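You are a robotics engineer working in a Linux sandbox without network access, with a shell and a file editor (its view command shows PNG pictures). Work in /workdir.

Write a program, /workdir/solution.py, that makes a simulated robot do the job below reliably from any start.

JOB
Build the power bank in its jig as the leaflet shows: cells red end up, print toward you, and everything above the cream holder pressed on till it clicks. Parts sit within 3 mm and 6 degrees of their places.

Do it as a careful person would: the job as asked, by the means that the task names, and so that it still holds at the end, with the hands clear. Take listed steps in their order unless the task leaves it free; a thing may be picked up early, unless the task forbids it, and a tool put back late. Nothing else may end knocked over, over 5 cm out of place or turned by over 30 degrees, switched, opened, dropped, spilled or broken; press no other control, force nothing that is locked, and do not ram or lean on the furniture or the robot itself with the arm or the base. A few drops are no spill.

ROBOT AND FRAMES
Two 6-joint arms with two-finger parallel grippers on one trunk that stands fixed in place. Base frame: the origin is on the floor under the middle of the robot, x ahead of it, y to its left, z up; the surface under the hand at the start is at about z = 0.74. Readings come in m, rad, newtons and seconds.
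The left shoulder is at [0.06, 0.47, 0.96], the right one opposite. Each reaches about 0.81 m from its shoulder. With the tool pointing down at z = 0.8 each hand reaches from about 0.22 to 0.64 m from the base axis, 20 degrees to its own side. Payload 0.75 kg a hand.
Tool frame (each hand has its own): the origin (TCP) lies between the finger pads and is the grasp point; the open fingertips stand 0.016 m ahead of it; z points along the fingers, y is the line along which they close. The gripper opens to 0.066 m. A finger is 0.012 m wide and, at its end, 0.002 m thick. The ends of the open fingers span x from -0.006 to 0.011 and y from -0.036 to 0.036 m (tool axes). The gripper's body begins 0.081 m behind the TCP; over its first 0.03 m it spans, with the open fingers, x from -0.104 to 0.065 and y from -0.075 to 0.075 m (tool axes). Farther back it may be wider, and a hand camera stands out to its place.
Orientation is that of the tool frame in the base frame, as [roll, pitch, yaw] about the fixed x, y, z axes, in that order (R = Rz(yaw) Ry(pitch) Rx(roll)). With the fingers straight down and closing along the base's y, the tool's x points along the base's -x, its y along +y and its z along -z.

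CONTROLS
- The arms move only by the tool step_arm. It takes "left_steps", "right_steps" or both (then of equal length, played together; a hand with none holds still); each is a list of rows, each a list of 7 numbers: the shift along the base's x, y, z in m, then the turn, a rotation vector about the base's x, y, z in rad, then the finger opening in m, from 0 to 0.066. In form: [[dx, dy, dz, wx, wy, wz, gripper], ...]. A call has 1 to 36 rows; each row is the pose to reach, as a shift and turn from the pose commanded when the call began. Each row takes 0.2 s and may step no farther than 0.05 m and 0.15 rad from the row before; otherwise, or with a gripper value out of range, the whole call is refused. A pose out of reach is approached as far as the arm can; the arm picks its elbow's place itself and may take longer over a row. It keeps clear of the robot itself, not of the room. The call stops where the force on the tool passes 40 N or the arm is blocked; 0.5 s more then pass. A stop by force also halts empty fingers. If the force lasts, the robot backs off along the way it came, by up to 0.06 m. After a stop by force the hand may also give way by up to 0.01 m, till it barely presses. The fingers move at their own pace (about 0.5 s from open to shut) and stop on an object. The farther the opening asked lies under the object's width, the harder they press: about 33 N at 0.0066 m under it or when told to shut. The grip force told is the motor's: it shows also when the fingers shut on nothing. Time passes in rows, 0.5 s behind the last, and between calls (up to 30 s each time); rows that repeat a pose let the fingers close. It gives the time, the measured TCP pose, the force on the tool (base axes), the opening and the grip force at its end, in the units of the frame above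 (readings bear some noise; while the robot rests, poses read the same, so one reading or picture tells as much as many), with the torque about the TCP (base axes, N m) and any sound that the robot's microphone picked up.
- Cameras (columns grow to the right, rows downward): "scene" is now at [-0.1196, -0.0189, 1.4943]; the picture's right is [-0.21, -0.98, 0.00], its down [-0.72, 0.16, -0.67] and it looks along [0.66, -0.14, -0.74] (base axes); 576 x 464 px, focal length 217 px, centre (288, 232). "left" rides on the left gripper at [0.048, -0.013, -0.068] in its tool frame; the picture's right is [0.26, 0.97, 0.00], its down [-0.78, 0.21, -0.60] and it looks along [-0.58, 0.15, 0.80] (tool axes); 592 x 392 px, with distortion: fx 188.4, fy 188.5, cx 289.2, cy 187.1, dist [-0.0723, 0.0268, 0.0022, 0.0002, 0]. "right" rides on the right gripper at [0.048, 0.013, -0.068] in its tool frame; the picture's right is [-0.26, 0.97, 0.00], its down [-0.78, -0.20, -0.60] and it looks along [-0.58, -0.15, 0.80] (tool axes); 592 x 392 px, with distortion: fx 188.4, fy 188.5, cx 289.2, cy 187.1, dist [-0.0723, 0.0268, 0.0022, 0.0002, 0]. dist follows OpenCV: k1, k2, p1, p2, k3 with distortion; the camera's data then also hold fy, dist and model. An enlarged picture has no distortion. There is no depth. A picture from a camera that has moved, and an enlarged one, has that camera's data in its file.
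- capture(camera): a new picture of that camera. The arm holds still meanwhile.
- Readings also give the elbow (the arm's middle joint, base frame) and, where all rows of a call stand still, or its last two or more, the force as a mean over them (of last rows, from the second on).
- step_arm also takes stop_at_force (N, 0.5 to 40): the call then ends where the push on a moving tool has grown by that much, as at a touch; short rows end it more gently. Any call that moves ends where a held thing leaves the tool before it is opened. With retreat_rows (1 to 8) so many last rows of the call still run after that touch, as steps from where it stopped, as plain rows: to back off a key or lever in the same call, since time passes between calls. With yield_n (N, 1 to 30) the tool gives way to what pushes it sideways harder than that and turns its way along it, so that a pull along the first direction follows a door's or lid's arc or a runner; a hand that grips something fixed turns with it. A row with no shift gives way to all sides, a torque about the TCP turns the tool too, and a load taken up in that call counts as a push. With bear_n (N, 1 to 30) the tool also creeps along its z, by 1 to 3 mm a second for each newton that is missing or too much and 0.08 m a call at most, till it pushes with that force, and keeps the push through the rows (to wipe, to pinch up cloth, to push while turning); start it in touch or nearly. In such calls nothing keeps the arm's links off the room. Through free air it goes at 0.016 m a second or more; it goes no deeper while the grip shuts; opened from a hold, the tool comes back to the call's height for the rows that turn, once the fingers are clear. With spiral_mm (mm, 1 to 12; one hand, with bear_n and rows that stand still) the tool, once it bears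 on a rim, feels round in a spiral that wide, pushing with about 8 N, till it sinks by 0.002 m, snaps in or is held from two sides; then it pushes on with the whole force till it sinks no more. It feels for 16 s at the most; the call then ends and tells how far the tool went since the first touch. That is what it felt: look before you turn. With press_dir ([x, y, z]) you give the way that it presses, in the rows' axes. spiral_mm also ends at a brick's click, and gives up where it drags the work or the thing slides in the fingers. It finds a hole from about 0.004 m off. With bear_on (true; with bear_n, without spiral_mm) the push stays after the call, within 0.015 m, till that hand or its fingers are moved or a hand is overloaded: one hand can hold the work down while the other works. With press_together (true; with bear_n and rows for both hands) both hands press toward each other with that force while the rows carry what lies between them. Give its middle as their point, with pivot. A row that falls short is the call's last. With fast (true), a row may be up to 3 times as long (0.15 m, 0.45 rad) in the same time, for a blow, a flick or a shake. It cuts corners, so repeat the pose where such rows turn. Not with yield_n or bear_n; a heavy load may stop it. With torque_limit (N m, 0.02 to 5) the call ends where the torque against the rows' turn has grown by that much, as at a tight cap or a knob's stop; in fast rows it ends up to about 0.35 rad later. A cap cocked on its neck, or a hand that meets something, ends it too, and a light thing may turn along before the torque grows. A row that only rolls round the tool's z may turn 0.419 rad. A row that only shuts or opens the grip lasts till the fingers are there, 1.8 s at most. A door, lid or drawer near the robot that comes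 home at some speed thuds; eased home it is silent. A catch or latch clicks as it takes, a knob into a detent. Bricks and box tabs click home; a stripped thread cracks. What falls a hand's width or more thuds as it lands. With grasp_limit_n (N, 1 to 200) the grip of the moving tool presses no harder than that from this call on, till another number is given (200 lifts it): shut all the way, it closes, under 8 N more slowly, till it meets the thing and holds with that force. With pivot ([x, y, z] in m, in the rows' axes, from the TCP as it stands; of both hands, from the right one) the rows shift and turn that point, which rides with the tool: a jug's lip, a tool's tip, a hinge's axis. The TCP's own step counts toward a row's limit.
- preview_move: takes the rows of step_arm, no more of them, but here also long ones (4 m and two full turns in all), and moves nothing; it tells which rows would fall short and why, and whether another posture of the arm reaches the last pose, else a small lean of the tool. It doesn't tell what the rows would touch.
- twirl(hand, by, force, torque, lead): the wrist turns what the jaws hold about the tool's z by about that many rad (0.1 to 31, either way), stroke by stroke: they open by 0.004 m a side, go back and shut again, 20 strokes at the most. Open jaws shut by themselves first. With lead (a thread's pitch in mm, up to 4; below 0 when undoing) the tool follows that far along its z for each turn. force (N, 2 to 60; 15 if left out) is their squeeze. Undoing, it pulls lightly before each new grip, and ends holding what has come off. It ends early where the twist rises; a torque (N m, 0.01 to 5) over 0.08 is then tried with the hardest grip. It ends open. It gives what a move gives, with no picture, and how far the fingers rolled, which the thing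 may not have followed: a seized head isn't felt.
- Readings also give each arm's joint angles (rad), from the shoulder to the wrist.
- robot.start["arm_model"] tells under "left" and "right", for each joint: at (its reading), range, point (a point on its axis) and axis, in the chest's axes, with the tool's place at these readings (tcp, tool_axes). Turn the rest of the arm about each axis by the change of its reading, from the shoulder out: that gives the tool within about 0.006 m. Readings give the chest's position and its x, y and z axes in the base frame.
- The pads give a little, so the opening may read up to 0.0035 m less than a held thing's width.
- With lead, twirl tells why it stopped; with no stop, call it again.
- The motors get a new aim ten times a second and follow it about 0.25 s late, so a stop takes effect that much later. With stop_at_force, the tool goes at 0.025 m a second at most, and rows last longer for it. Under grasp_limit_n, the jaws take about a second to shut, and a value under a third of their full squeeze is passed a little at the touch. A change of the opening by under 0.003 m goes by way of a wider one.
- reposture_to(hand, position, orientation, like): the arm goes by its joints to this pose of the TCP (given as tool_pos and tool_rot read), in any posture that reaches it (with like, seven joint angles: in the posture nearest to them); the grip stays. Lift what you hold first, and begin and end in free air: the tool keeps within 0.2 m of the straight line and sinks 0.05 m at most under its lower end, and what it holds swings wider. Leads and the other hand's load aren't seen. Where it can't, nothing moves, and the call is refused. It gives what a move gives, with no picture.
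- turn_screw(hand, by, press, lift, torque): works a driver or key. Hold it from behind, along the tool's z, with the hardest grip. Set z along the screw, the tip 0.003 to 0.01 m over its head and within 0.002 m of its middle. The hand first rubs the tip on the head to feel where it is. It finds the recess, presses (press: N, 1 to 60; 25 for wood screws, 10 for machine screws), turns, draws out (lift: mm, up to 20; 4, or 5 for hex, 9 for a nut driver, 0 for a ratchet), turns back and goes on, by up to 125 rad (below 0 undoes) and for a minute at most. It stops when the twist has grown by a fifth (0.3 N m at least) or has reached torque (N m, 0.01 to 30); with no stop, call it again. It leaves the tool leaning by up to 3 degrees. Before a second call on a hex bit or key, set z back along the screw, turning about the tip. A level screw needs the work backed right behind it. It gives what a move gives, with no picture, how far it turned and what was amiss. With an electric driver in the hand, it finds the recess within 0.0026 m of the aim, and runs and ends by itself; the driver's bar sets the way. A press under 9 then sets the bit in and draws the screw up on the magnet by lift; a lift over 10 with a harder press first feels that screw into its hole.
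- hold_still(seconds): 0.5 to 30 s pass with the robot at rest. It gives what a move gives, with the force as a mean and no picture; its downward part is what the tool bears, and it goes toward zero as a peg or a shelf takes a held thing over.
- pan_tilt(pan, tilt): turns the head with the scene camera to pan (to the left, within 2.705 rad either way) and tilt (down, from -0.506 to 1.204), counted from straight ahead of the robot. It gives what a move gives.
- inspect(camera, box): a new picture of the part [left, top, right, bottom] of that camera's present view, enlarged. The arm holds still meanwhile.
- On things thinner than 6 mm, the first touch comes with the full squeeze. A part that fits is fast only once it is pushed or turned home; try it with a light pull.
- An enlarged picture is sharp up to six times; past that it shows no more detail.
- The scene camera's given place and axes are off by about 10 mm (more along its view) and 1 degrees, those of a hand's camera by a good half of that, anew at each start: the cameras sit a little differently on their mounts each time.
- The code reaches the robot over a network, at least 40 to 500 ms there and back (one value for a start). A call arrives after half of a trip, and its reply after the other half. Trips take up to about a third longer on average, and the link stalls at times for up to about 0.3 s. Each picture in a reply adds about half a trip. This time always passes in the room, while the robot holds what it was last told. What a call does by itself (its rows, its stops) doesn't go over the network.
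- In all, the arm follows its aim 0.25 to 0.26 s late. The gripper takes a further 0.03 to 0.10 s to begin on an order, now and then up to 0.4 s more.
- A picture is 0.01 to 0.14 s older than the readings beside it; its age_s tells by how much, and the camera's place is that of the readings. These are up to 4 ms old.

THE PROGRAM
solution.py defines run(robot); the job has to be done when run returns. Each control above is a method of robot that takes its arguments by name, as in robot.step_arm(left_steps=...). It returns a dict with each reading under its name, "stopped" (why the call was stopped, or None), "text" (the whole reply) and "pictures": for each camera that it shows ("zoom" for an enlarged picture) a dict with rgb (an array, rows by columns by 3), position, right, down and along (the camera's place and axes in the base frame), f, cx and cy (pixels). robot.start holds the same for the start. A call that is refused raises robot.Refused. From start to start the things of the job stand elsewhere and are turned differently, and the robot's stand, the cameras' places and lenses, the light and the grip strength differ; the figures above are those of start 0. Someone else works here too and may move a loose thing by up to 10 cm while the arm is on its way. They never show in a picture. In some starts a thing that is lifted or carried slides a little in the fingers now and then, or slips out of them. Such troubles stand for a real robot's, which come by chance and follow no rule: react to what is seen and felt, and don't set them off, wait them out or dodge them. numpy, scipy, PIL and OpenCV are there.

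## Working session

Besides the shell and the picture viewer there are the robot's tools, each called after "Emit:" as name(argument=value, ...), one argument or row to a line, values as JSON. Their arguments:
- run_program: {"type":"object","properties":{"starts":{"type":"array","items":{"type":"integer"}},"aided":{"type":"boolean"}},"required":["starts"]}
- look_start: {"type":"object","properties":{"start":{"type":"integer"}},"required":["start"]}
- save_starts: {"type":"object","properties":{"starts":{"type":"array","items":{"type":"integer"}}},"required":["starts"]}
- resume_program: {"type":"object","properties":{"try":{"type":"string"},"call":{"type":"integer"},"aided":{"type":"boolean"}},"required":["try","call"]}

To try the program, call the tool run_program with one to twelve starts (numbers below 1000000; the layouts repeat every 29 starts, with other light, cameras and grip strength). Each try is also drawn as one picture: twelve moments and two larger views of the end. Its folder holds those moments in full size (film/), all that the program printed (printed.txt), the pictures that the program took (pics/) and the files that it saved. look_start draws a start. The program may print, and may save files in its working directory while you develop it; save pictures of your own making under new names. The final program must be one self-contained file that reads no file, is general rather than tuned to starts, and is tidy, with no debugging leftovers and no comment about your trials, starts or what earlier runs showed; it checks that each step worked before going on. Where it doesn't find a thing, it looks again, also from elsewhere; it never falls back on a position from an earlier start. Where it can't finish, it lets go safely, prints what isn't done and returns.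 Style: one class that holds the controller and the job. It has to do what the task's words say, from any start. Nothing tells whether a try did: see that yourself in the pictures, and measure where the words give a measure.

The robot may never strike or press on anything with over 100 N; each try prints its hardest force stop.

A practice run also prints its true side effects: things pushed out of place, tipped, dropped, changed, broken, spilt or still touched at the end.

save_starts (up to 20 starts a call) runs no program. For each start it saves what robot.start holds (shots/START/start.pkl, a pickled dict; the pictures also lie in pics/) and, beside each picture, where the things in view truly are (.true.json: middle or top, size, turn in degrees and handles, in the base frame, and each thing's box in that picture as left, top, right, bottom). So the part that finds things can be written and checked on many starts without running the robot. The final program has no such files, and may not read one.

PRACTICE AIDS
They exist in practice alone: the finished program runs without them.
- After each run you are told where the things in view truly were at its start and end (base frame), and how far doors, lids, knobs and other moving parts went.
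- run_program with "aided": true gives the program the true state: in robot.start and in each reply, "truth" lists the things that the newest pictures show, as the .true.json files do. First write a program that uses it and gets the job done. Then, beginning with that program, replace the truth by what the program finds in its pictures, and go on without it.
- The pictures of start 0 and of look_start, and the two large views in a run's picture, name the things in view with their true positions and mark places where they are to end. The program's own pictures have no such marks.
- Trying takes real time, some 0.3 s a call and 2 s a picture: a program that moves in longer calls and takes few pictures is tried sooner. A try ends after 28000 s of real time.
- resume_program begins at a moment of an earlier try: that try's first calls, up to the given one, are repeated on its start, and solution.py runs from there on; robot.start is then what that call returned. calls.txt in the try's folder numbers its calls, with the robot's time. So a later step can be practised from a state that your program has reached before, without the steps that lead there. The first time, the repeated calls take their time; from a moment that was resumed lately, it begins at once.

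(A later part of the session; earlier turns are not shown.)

```bash
cd /workdir; cat src/j_job.py src/h_handle.py
```

```text
    # ------------------------------------------------------------ the job

    def secure(self, arm, thing, seat):
        """Makes sure that a thing lies in its seat, and presses it home."""
        part, height = thing.part, self.inspect_seat(arm, thing, seat)
        for boldness in BOLDNESS:
            for point in part.presses:
                if not self.clicked(thing) and (height > PROUD or part.clicks and not self.popped):
                    self.press(arm, thing, point, boldness)
                    height = self.inspect_seat(arm, thing, seat)
        if not self.clicked(thing) and (height > PROUD + 0.5 * MM or part.clicks and not self.popped and self.mishaps < 3):
            raise Snag("the %s does not go home" % part.name)
        thing.pose, thing.seated = self.seat_near(thing, seat), True
        self.built.append(thing)

    def exposed(self):
        """The parts that have to click and can be got at, the latest first."""
        covered = any(thing.part is LID for thing in self.built)
        return [thing for thing in self.built[::-1] if thing.part.clicks and (thing.part in (LID, BUTTON, PLUG) or not covered)]

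    def mend(self, rounds):
        """Presses on the seated parts, in rounds of some boldness, till those that came loose have clicked again."""
        self.due = sum(thing.part.clicks for thing in self.built)
        for boldness in rounds:
            for thing in self.exposed():
                for point in thing.part.presses:
                    if self.owed and (thing.part is not BUTTON or boldness > 1 and not self.to_do()):
                        with suppress(Snag):
                            self.press(self.nearer, thing, point, boldness)

    def audit(self):
        """While a click is missing, looks whether one of the latest parts has been knocked off its seat."""
        for thing in self.exposed()[:2]:
            if self.owed:
                seat = thing.pose
                self.park(self.other(self.nearer))
                self.watch(self.nearer, carry(seat, thing.part.middle))
                thing.seated, self.built = False, [each for each in self.built if each is not thing]
                self.inspect_seat(self.nearer, thing, seat)
                thing.pose, thing.seated = seat, True
                self.built = sorted(self.built + [thing], key=lambda each: PARTS.index(each.part))

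    def choose(self, part, seat):
        """The loose part that is best to take next, looked at from near by; first any that went astray on the stack."""
        scene = self.survey(part)
        things = [thing for thing in self.loose(part) if self.on_stack(thing)] or self.loose(part)
        if not things:
            raise Snag("no %s is to be seen" % part.name)
        if len(things) > 1:
            chart = self.chart(things[0], seat)
            things.sort(key=lambda thing: self.best_pick(thing, chart.values).cost + self.random.uniform(0, 3 * self.mishaps))
        if not self.clicked(things[0]):
            self.examine(things[0], scene)
        return things[0]

    def mount(self, part, seat):
        """Finds a part, brings it to its seat and makes it fast there."""
        self.popped, self.due = self.owed, self.due + part.clicks
        thing = self.choose(part, seat)
        if self.clicked(thing) and apart(part, thing.pose, seat) < np.pi / 2 or self.lies_in(thing, seat) and self.mishaps % 2 != part.clicks:
            arm = self.nearer
            self.park(self.other(arm))
            self.watch(arm, carry(seat, part.middle))
        else:
            arm, goal = self.fetch(thing, seat)
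            self.insert(arm, goal)
        try:
            self.secure(arm, thing, seat)
        except Snag:
            if part is BUTTON and not self.clicked(thing) and thing.pose[2, 3] - seat[2, 3] > 4.2 * MM:
                thing.pose = thing.pose @ part.twin
            raise

    def free_hands(self):
        """Sets down what a hand still holds, and takes both hands out of the way."""
        for arm in sorted(self.arms, key=lambda arm: arm.held is not None):
            for _ in range(3):
                try:
                    self.rise(arm, 0.02)
                    if arm.held:
                        self.rest(arm)
                    self.park(arm)
                    break
                except Snag as snag:
                    print("Snag: %s." % snag)

    def to_do(self):
        """The empty seats and their parts in the leaflet's order; of the cells, those far from the nearer arm come first."""
        cells = sorted(CELL.seats, key=lambda seat: -np.linalg.norm(seat[:3, 3] - self.nearer.home[:3, 3]))
        return [(part, seat) for part in PARTS for seat in (cells if part is CELL else part.seats)
                if not any(np.allclose(thing.pose[:3, 3], seat[:3, 3]) for thing in self.built)]

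    def try_step(self):
        """Makes fast what came loose, then mounts the next part; tells whether that went without a snag."""
        try:
            self.mend(BOLDNESS[:1] if self.mishaps else BOLDNESS)
            self.audit()
            self.mount(*self.to_do()[0])
            return True
        except Snag as snag:
            print("Snag: %s." % snag)
            self.free_hands()
            return False
        finally:
            for arm in self.arms:
                arm.base = arm.home

    def assemble(self):
        """Mounts part after part, till all are in or there have been too many snags."""
        snags = 0
        while self.to_do() and self.mishaps < TRIES and snags < MOST_SNAGS:
            if self.try_step():
                self.mishaps = 0
                for arm in self.arms:
                    arm.declined = arm.declined[:0]
            else:
                self.mishaps, snags = self.mishaps + 1, snags + 1
        self.mend((1, 1.15, 1, 1.5, 1))

    def build(self):
        """Does the whole job, leaves the hands clear and prints how it stands."""
        try:
            self.prepare()
            self.assemble()
        except (Snag, self.robot.Refused) as snag:
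            print("Giving up: %s." % snag)
        self.free_hands()
        if self.to_do():
            print("Not done: no %s in place." % ", ".join(part.name for part, _ in self.to_do()))
        if self.owed:
            print("Not done: %d of the parts in place did not click." % self.owed)
        if not self.to_do() and not self.owed:
            print("The power bank is built.")
    # ------------------------------------------------------------ handling parts

    def come_to(self, arm, *tools):
        """Travels to the first of some tool poses, in the posture that serves best for all of them."""
        joints = self.postures(arm, tools[0])
        costs = self.reach_costs(arm, *tools) + 0.1 * np.nan_to_num(np.abs(joints - arm.joints).sum(1))
        if not np.isfinite(costs.min()):
            raise Snag("out of the %s arm's reach" % arm.name)
        self.travel(arm, joints[costs.argmin()])

    def clear_above(self, arm, tool, joints, least=0.0):
        """The lowest pose straight over a tool pose at which the hand and its load are clear of all things."""
        tools = shifted(tool, np.outer(np.arange(least, 0.125, 0.005), Z))
        joints = self.posture_near(arm, tools, joints)
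        reached = np.minimum.accumulate(leeway(joints)) > 0.05
        return tools[np.where(reached, np.minimum(self.arm_gaps(arm, np.nan_to_num(joints), self.obstacles()), 0.018), -1).argmax()]

    def come_over(self, arm, *tools):
        """Like come_to, but the last stretch between other things leads straight down."""
        above = self.clear_above(arm, tools[0], self.postures(arm, tools[0])[self.reach_costs(arm, *tools).argmin()])
        self.come_to(arm, above, *tools)
        if above[2, 3] > tools[0][2, 3]:
            self.glide(arm, tools[0], 6 * MM)

    def rise(self, arm, least):
        self.glide(arm, self.clear_above(arm, self.tool(arm), arm.joints, least))

    def find_in_hand(self, arm, swing=np.zeros(3)):
        """Measures how the held thing sits between the fingers, which may have failed to swing it round."""
        thing, tool = arm.held, self.tool(arm)
        cover = turned(spread([1.5 * MM, 0.4 * MM, 1.5 * MM], [0.05, 0.06, 0.03]), tool[:3, :3]) + spread(0.01 * np.linalg.norm(swing), 0)
        cover[3:, 3:] += 0.5 * np.outer(swing, swing)
        pic = self.look_at(arm, thing)
        found = track(thing.part.shape, thing.pose, pic, about(cover, thing.pose, carry(tool, PAD)), ASTRAY)
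        self.trace("in hand", found, thing.pose, tool)  #D
        if found.match > 0.4:
            self.put(thing, found.pose)
            self.face(thing, pic)

    def grasp(self, arm, thing, pick, doubt):
        """Comes up to a thing, takes aim by the hand's camera and closes the fingers on it."""
        body, back = thing.part.shape, pose(at=-RUN_IN * Z)
        grasp, width, opening = pick.aim, pick.width, pick.opening
        self.grip(arm, opening)
        self.come_to(arm, thing.pose @ grasp @ back, thing.pose @ grasp, shifted(thing.pose @ grasp, LIFT * Z))
        anchor, cover = thing.pose, about(doubt, thing.pose, carry(thing.pose, thing.part.middle))
        found = track(body, anchor, self.look_at(arm, thing), cover, SLID)
        self.trace("far", found, anchor)  #D
        if found.match < 0.5:
            raise Snag("the %s is not where it was" % thing.part.name)
        self.put(thing, found.pose)
        near = pose(at=-0.016 * Z)
        self.glide(arm, thing.pose @ grasp @ near)
        found = locate(body, thing.pose, self.look_at(arm, thing), found.cover + spread(0.3 * MM, 0.005))
        self.trace("near", found, thing.pose)  #D
        self.put(thing, found.pose)
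        self.settle(arm, thing.pose @ grasp @ near, 1.8 * MM, tries=2)
        self.glide(arm, thing.pose @ grasp, 4 * MM)
        self.settle(arm, thing.pose @ grasp, 1.4 * MM)
        self.trace("at", None, thing.pose @ grasp, self.tool(arm))  #D
        self.grip(arm, 0)
        print("   opening %.1f for %.1f" % (arm.opening / MM, width / MM))  #D
        if not width - max(4.5 * MM, 0.1 * width) < arm.opening < max(width + 2.5 * MM, opening - 2 * SPARES[2]):
            self.relax(arm)
            self.let_go(arm, opening)
            raise Snag("the fingers missed the %s" % thing.part.name)
        tool, aimed = self.tool(arm), thing.pose @ grasp
        centred = shifted(aimed @ inverse(pick.grasp), tool[:3, 1] * (tool[:3, 1] @ (tool[:3, 3] - aimed[:3, 3])))
        arm.held, arm.grasp, arm.grip_width = thing, inverse(centred) @ tool, width

    def let_go(self, arm, opening, away=RUN_IN):
        """Opens the fingers and draws them back."""
        tool, arm.held = self.tool(arm), None
        self.grip(arm, opening)
        self.glide(arm, tool @ pose(at=-away * Z))

    def pick_up(self, thing, pick):
        self.park(self.other(pick.arm))
        self.fumbles += 1
        self.grasp(pick.arm, thing, pick, spread(2.5 * MM, 0.04))
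        self.rise(pick.arm, LIFT)
        self.fumbles = 0
        self.find_in_hand(pick.arm, thing.pose[:3, :3] @ offset(pick.aim, pick.grasp)[3:])

    def set_down(self, arm, goal):
        thing, tool = arm.held, goal @ arm.grasp
        self.come_to(arm, shifted(tool, 0.025 * Z), tool)
        self.glide(arm, shifted(tool, 5 * MM * Z))
        self.settle(arm, shifted(tool, 5 * MM * Z), 2.5 * MM, tries=2)
        self.glide(arm, shifted(tool, -3 * MM * Z), 2 * MM, learn=False)
        self.trace("down", None, goal, thing.pose)  #D
        at = shifted(goal, (thing.pose[:3, 3] - goal[:3, 3]) * [1, 1, 0])
        self.let_go(arm, arm.grip_width + 2 * SPARES[2])
        thing.pose = at

    def rest(self, arm, aside=False):
        """Sets the held thing down in the safest way that there is."""
        part, solids = arm.held.part, self.obstacles()
        tilted = (pose(turn(15 * DEG * np.array([X, -X, Y, -Y])))[:, None] @ part.rests).reshape(-1, 4, 4)
        for attitudes in (part.rests, part.attitudes, tilted):
            for spot in (self.free_spot(part, each) for each in ((arm, None) if aside else (None, arm))):
                goals, costs = self.rest_costs(arm, self.resting_places(part, spot, attitudes), solids)
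                if np.isfinite(costs.min()):
                    return self.set_down(arm, goals[costs.argmin()])
        raise Snag("there is no place to set down the %s" % part.name)

    def shove(self, thing, stroke):
        """Moves a thing along with the shut fingertips."""
        arm, self.fumbles = stroke.arm, 0
        self.park(self.other(arm))
        self.grip(arm, 0)
        self.come_over(arm, shifted(stroke.path[0], 0.025 * Z), stroke.path[0], stroke.path[-1])
        found = locate(thing.part.shape, thing.pose, self.look_at(arm, thing), spread(2.5 * MM, 0.03))
        path = shifted(stroke.path, (carry(found.pose, thing.part.middle) - carry(thing.pose, thing.part.middle)) * [1, 1, 0])
        self.trace("shove", found, thing.pose)  #D
        self.glide(arm, shifted(path[0], 3 * MM * Z), 4 * MM)
        self.settle(arm, shifted(path[0], 3 * MM * Z), 1.5 * MM)
        thing.pose, joints = stroke.end, [arm.joints]
        for tool in shifted(path, -stroke.sink * Z):
            joints.extend(self.straight(arm, joints[-1], tool, 4 * MM))
        if leeway(np.array(joints)).min() > 0:
            self.follow(arm, joints[1:], learn=False)
        self.trace("shoved", None, path[-1], self.tool(arm))  #D
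        self.relax(arm)
        self.rise(arm, LIFT)

    def make_way(self, thing, seat, cost):
        """Sets aside a loose thing that makes another one hard to take or to seat; tells whether there was one."""
        ends = np.array([thing.pose[:3, 3], seat[:3, 3]])
        reaches = [(np.linalg.norm(each.pose[:3, 3] - ends, axis=1).min() - 2 * each.part.size.max(), each) for each in self.loose() if each is not thing]
        for _, blocker in sorted((pair for pair in reaches if pair[0] < 0.04), key=lambda pair: pair[0])[:4]:
            self.forget(blocker)
            eased = self.best_start(thing, self.chart(thing, seat)).cost
            self.things.append(blocker)
            if eased < cost - 10:
                part, solids = blocker.part, self.obstacles(blocker)
                values = [self.pick_table(arm, part, self.resting_places(part, self.free_spot(part, arm)), solids)[0].min((0, 1)) for arm in self.arms]
                pick = self.best_pick(blocker, values + part.costs)
                print("  blocker", part.name, "%.1f -> %.1f, %.1f" % (cost, eased, pick.cost))  #D
                if pick.cost < cost - eased:
                    self.pick_up(blocker, pick)
                    self.rest(pick.arm, aside=True)
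                    return True
        return False

    def hand_over(self, giver, pick):
        thing, taker = giver.held, self.other(giver)
        tool = pick.goal @ giver.grasp
        self.come_to(giver, tool, tool @ pose(at=-RUN_IN * Z))
        self.relax(giver)
        self.find_in_hand(giver)
        self.grasp(taker, thing, pick, spread(2.5 * MM, 0.03))
        giver.held = None
        self.let_go(giver, giver.grip_width + 2 * SPARES[1], 0.06)
        self.find_in_hand(taker)
        self.park(giver)

    def fetch(self, thing, seat):
        """Gets a thing into a hand in such a way that it can be seated; tells the hand and the pose to aim for."""
        chart = self.chart(thing, seat)
        print("  chart", chart.values.min(1).round(1))  #D
        for _ in range(8):
            arm = next((arm for arm in self.arms if arm.held), None)
            if arm is None:
                start = self.best_start(thing, chart)
                print("  start", round(start.cost, 1), *([] if start.cost > 1e9 else [start.arm.name, carry(start.grasp, PAD) * 1e3, start.width] if hasattr(start, "grasp") else ["SHOVE", start.arm.name, carry(start.path[[0, -1]], PAD).ravel() * 1e3, start.sink]))  #D
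                if start.cost > AWKWARD and self.make_way(thing, seat, start.cost):
                    chart = self.chart(thing, seat)
                elif not np.isfinite(start.cost):
                    raise Snag("there is no way to take the %s" % thing.part.name)
                elif hasattr(start, "grasp"):
                    self.pick_up(thing, start)
                else:
                    self.shove(thing, start)
                    raise Snag("the %s was hard to take and has been shoved aside" % thing.part.name)
                continue
            move = self.best_move(arm, chart)
            print("  move", arm.name, move.action, round(move.cost, 1))  #D
            if move.action == "seat":
                return arm, move.goal
            if move.action == "rest":
                self.set_down(arm, move.goal)
            else:
                self.hand_over(arm, move)
        raise Snag("the %s does not get into a fit grasp" % thing.part.name)

    # ------------------------------------------------------------ seating parts

    def stack(self, but=None):
        return joined((BASE, EYE), *[(thing.part.shape, thing.pose) for thing in self.things if thing.seated and thing is not but])

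    def on_stack(self, thing):
        """Whether a thing lies on what is in the jig."""
        return all(thing is not arm.held for arm in self.arms) and over_jig(thing.part, thing.pose)

    def watch(self, arm, target):
        """Sets a free hand's camera to look at a place on the jig from the side."""
        solids = self.obstacles(arm=arm)
        joints = np.vstack([self.vantages(arm, target, distance, (55 * DEG, 75 * DEG)) for distance in (0.17, 0.21, 0.26)])
        eyes = (self.tool(arm, joints) @ arm.eye)[:, :3, 3]
        upright = (self.tool(arm, joints) @ arm.eye)[:, 2, 1]
        costs = 20 * np.linalg.norm(eyes - target, axis=1) + 0.15 * np.abs(joints - arm.joints).sum(1) + upright + 2 * unit(eyes - target)[:, 0] * -arm.signs[0]
        joints = joints[np.argsort(costs)[:80]]
        free = self.arm_gaps(arm, joints, solids) > 0.014
        if free.any():
            self.travel(arm, joints[free.argmax()])
            self.relax(arm)

    def register(self, arm, thing, seat):
        """A picture of a thing at its seat, by which the arm's frame is also set right against the stack."""
        frame = np.vstack([carry(seat, thing.part.points), seat[:3, 3] + 0.035 * np.array([X, -X, Y, -Y])])
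        pic = self.look_at(arm, thing, frame)
        hiders, pic.blockers = pic.blockers, placed(*pic.hands, (thing.part.shape, thing.pose)).planes
        cover = about(spread(1.2 * MM, 0.005), EYE, seat[:3, 3])
        found = track(self.stack(thing), EYE, pic, cover, (2 * MM, 0.04))
        self.trace("stack " + arm.name, found, EYE, None, seat[:3, 3])  #D
        if found.match > 0.4 and found.seen > (25 if found.match > 0.6 else 40):
            arm.base, pic.pose, cover = inverse(found.pose) @ arm.base, inverse(found.pose) @ pic.pose, found.cover
            if arm.held:
                thing.pose = inverse(found.pose) @ thing.pose
        pic.blockers, pic.cover = hiders, cover + about(spread(0.1 * MM, 0.001), EYE, seat[:3, 3])
        return pic

    def measure(self, arms, thing, seat, cover, *doubts):
        """Measures a thing against the stack with the hands' cameras; tells how well the best picture matches."""
        best = 0
        for arm in arms:
            pic = self.register(arm, thing, seat)
            found = track(thing.part.shape, thing.pose, pic, cover, *doubts)
            self.trace("  thing", found, thing.pose)  #D
            best = max(best, found.match)
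            if found.match > 0.45:
                self.put(thing, found.pose)
                self.face(thing, pic)
                cover, doubts = found.cover, ()
        return best

    @staticmethod
    def bearings(arm):
        """The level directions outward from an arm to the jig, and across."""
        outward = unit(-arm.base[:3, 3] * [1, 1, 0])
        return np.array([outward, np.cross(Z, outward)])

    def tool_over(self, arm, goal, height, aside=(0, 0), sloping=1.0):
        """The tool's pose that has the held thing so high over its goal, and aside along the arm's bearings."""
        return nudged(goal, np.r_[aside @ self.bearings(arm) + height * Z, sloping * self.slope(arm, arm.held.part)]) @ arm.grasp

    def foot(self, arm, goal):
        """How far aside of its goal and how high over it the held thing is."""
        step = arm.held.pose[:3, 3] - goal[:3, 3]
        return self.bearings(arm) @ step, step[2]

    def clicked(self, thing):
        return thing.part.clicks and not self.owed

    def slide(self, arm, goal, entry, floor, aside):
        """Lands the held thing short of an opening, far corner first, and slides it outward till it drops in.

        Tells whether it went in, and the places that it swept."""
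        thing, part = arm.held, arm.held.part
        ready = self.tool_over(arm, goal, entry + 5 * MM, aside - [part.short, 0])
        self.glide(arm, ready, 4 * MM)
        for _ in range(3):
            miss = self.settle(arm, ready, [0.8 * MM, 0.8 * MM, 3 * MM], inverse(arm.grasp)[:3, 3], 3, part.size.max())
            if miss < 2.5:
                break
        before = self.foot(arm, goal)
        tools = [self.tool_over(arm, goal, entry - down * MM, [aside[0] - short * part.short, before[0][1]], sloping) for down, short, sloping in STROKE]
        reply = self.follow(arm, self.posture_near(arm, np.array(tools), arm.joints), learn=False)
        at, height = self.foot(arm, goal)
        print("   peck", self.robot.n, (aside * 1e3).round(1), round(miss, 1), (np.r_[before] * 1e3).round(1), (np.r_[at, height] * 1e3).round(1), (offset(goal, thing.pose)[3:] * 1e3).round(), reply[arm.name + "_force"])  #D
        if floor < height < entry - np.clip(0.3 * (entry - floor), 2.5 * MM, 5 * MM) and not self.clicked(thing):
            reply = self.glide(arm, self.tool_over(arm, goal, floor or -1.5 * MM, at / 2, 0), 2.5 * MM, learn=False)
            height = self.foot(arm, goal)[1]
            print("   sunk", (np.r_[self.foot(arm, goal)] * 1e3).round(1), (offset(goal, arm.held.pose)[3:] * 1e3).round(), reply[arm.name + "_force"])  #D
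        if self.clicked(thing) or height < min(max(floor + 4 * MM, entry - 7 * MM), max(entry - 2.5 * MM, floor)):
            return True, None
        self.glide(arm, self.tool_over(arm, goal, entry + 9 * MM, at), 5 * MM, learn=False)
        return False, np.linspace(before[0], at, 7)

    def jab(self, arm, goal, entry, floor, aside):
        """Lands the held thing right on a tight opening and bears down on it; tells the same as slide."""
        thing, foot = arm.held, inverse(arm.grasp)[:3, 3]
        self.alight(arm, self.tool_over(arm, goal, entry, aside), foot, 0.45 * MM, thing.part.size.max())
        self.bear_down(arm, foot, thing.part.force, lambda _: self.clicked(thing) or self.foot(arm, goal)[1] < floor)
        print("   jab", self.robot.n, (np.r_[self.foot(arm, goal)] * 1e3).round(1), (offset(goal, thing.pose)[3:] * 1e3).round())  #D
        if not self.clicked(thing):
            self.measure((arm, self.other(arm)), thing, goal, spread([0.5 * MM, 0.5 * MM, 2 * MM], 0.05), SLID)
        at, height = self.foot(arm, goal)
        if self.clicked(thing) or height < 3.3 * MM:
            return True, None
        self.glide(arm, self.tool_over(arm, goal, entry + 9 * MM, at), 3 * MM, learn=False)
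        return False, at[None]

    def enter(self, arm, goal, entry, floor):
        """Leads the held thing past a rim and down to a height, trying the likeliest places first."""
        thing, part, popped = arm.held, arm.held.part, self.popped
        spots = np.mgrid[-4:4.1:0.25, -3:3.1:0.25].reshape(2, -1).T * MM
        chances = 1 / (1 + np.square(spots / MM).sum(1)) ** 2
        viewers = [arm]
        for attempt in range(6 if part in (PLUG, BUTTON) else 12):
            if attempt == (0 if part in (PLUG, LID) else 3):
                self.watch(self.other(arm), goal[:3, 3] + (entry + 0.01) * Z)
                viewers.append(self.other(arm))
            if part is PLUG or attempt in (0, 1, 3, 6, 9):
                self.measure(viewers, thing, goal, about(spread(0.8 * MM, 0.015), thing.pose, carry(self.tool(arm), PAD)), SLID)
            if apart(part, thing.pose, goal) > np.pi / 2:
                raise Snag("the %s is held the wrong way round" % part.name)
            entered, tried = (self.jab if part is PLUG else self.slide)(arm, goal, entry, floor, spots[chances.argmax()])
            if entered:
                return
            if self.popped > popped:
                raise Snag("something came loose under the %s" % part.name)
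            chances *= 1 - 0.7 * np.exp(-np.square((spots - tried[:, None]) / (0.8 * MM)).sum(2).min(0))
        if part is BUTTON:
            self.put(thing, thing.pose @ part.twin)
        raise Snag("the %s does not enter its seat" % part.name)

    def insert(self, arm, goal):
        """Leads the held thing into its seat as far as there is room for the fingers, and lets it go."""
        thing, part, opening = arm.held, arm.held.part, arm.grip_width + 2 * SPARES[0]
        heights = np.linspace(*part.release, 9)
        gaps = hand_gaps(np.array([self.tool_over(arm, goal, height, sloping=0) for height in heights]), opening, self.obstacles())
        lowest = heights[np.argmax(gaps > min(0.5 * MM, gaps.max() - 0.1 * MM))]
        print("   lowest", lowest, (gaps * 1e3).round(1))  #D
        self.come_over(arm, self.tool_over(arm, goal, part.entries[0] + HOVER), self.tool_over(arm, goal, part.release.mean(), sloping=0))
        try:
            for entry, floor in zip(part.entries, [*part.entries[1:] + HOVER, lowest]):
                self.enter(arm, goal, entry, floor)
        except Snag:
            if not self.clicked(thing):
                raise
        self.let_go(arm, arm.opening + 3.3 * MM if gaps.max() < MM else opening, 0.03)

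    def press(self, arm, thing, point, boldness):
        """Presses on a point of a thing with the shut fingertips till no click is owed, unless the point is covered."""
        part, point = thing.part, carry(thing.pose, point)
        tilt, way, roll = np.mgrid[25:66:8, -40:41:10, 0:360:90].reshape(3, -1) * DEG
        tools, tips = fingertip_poses(point, way + np.arctan2(*(point - arm.base[:3, 3])[1::-1]), tilt, roll)
        costs = self.reach_costs(arm, shifted(tools, 0.015 * Z), shifted(tools, -4 * MM * Z)).min(-1) + 0.3 * (1 - np.cos(roll))
        costs += gap_cost(hand_gaps(shifted(tools, 4 * MM * Z), 0, self.obstacles(arm=arm))) + 2 * np.abs(tilt - part.slant)
        costs += self.random.uniform(0, 2 * (boldness - 1), len(costs))
        if np.isfinite(costs.min()):
            tool, tip = tools[costs.argmin()], tips[costs.argmin()]
            self.rise(arm, 0.015)
            self.grip(arm, 0)
            self.come_to(arm, shifted(tool, 0.015 * Z), tool)
            self.register(arm, thing, thing.pose)
            print("   press", part.name, (point * 1e3).round(), "tilt %.0f roll %.0f" % (tilt[costs.argmin()] / DEG, roll[costs.argmin()] / DEG))  #D
            self.alight(arm, tool, tip, 0.8 * MM)
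            self.bear_down(arm, tip, boldness * bearable(part, point), lambda share: share > part.firm and not self.owed)
            self.dip(arm, -0.02)

    @staticmethod
    def seat_near(thing, seat):
        """The seat, turned as the thing is."""
        like = seat @ thing.part.turns
        return like[np.linalg.norm(offset(like, thing.pose)[:, 3:], axis=1).argmin()]

    def lies_in(self, thing, seat):
        step = offset(self.seat_near(thing, seat), thing.pose)
        return np.linalg.norm(step[:2]) < 2.5 * MM and step[2] < thing.part.deepest and np.linalg.norm(step[3:5]) < 10 * DEG and abs(step[5]) < 20 * DEG

    def inspect_seat(self, arm, thing, seat):
        """Makes sure that a thing that was let go lies in its seat, and tells how high over it."""
        part, seat, clicked = thing.part, self.seat_near(thing, seat), self.clicked(thing)
        likely, fits = shifted(seat, np.clip(thing.pose[2, 3] - seat[2, 3], 0, 0.006) / 2 * Z * (not clicked)), []
        for viewer in (arm, self.other(arm)):
            thing.pose = likely
            if viewer is not arm:
                self.watch(viewer, carry(seat, part.middle))
            match = self.measure((viewer,), thing, seat, spread([0.7 * MM, 0.7 * MM, 3 * MM], 0.03), *[SLID] * (not clicked))
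            print("   seated %.2f" % match, (offset(seat, thing.pose) * 1e3).round(1))  #D
            if apart(part, thing.pose, seat) > np.pi / 2:
                raise Snag("the %s sits the wrong way round" % part.name)
            if clicked or match > 0.45 and self.lies_in(thing, seat):
                return thing.pose[2, 3] - seat[2, 3]
            fits.append((match, thing.pose))
        thing.pose = max(fits, key=lambda each: each[0])[1]
        raise Snag("the %s is not in its seat" % part.name)
```

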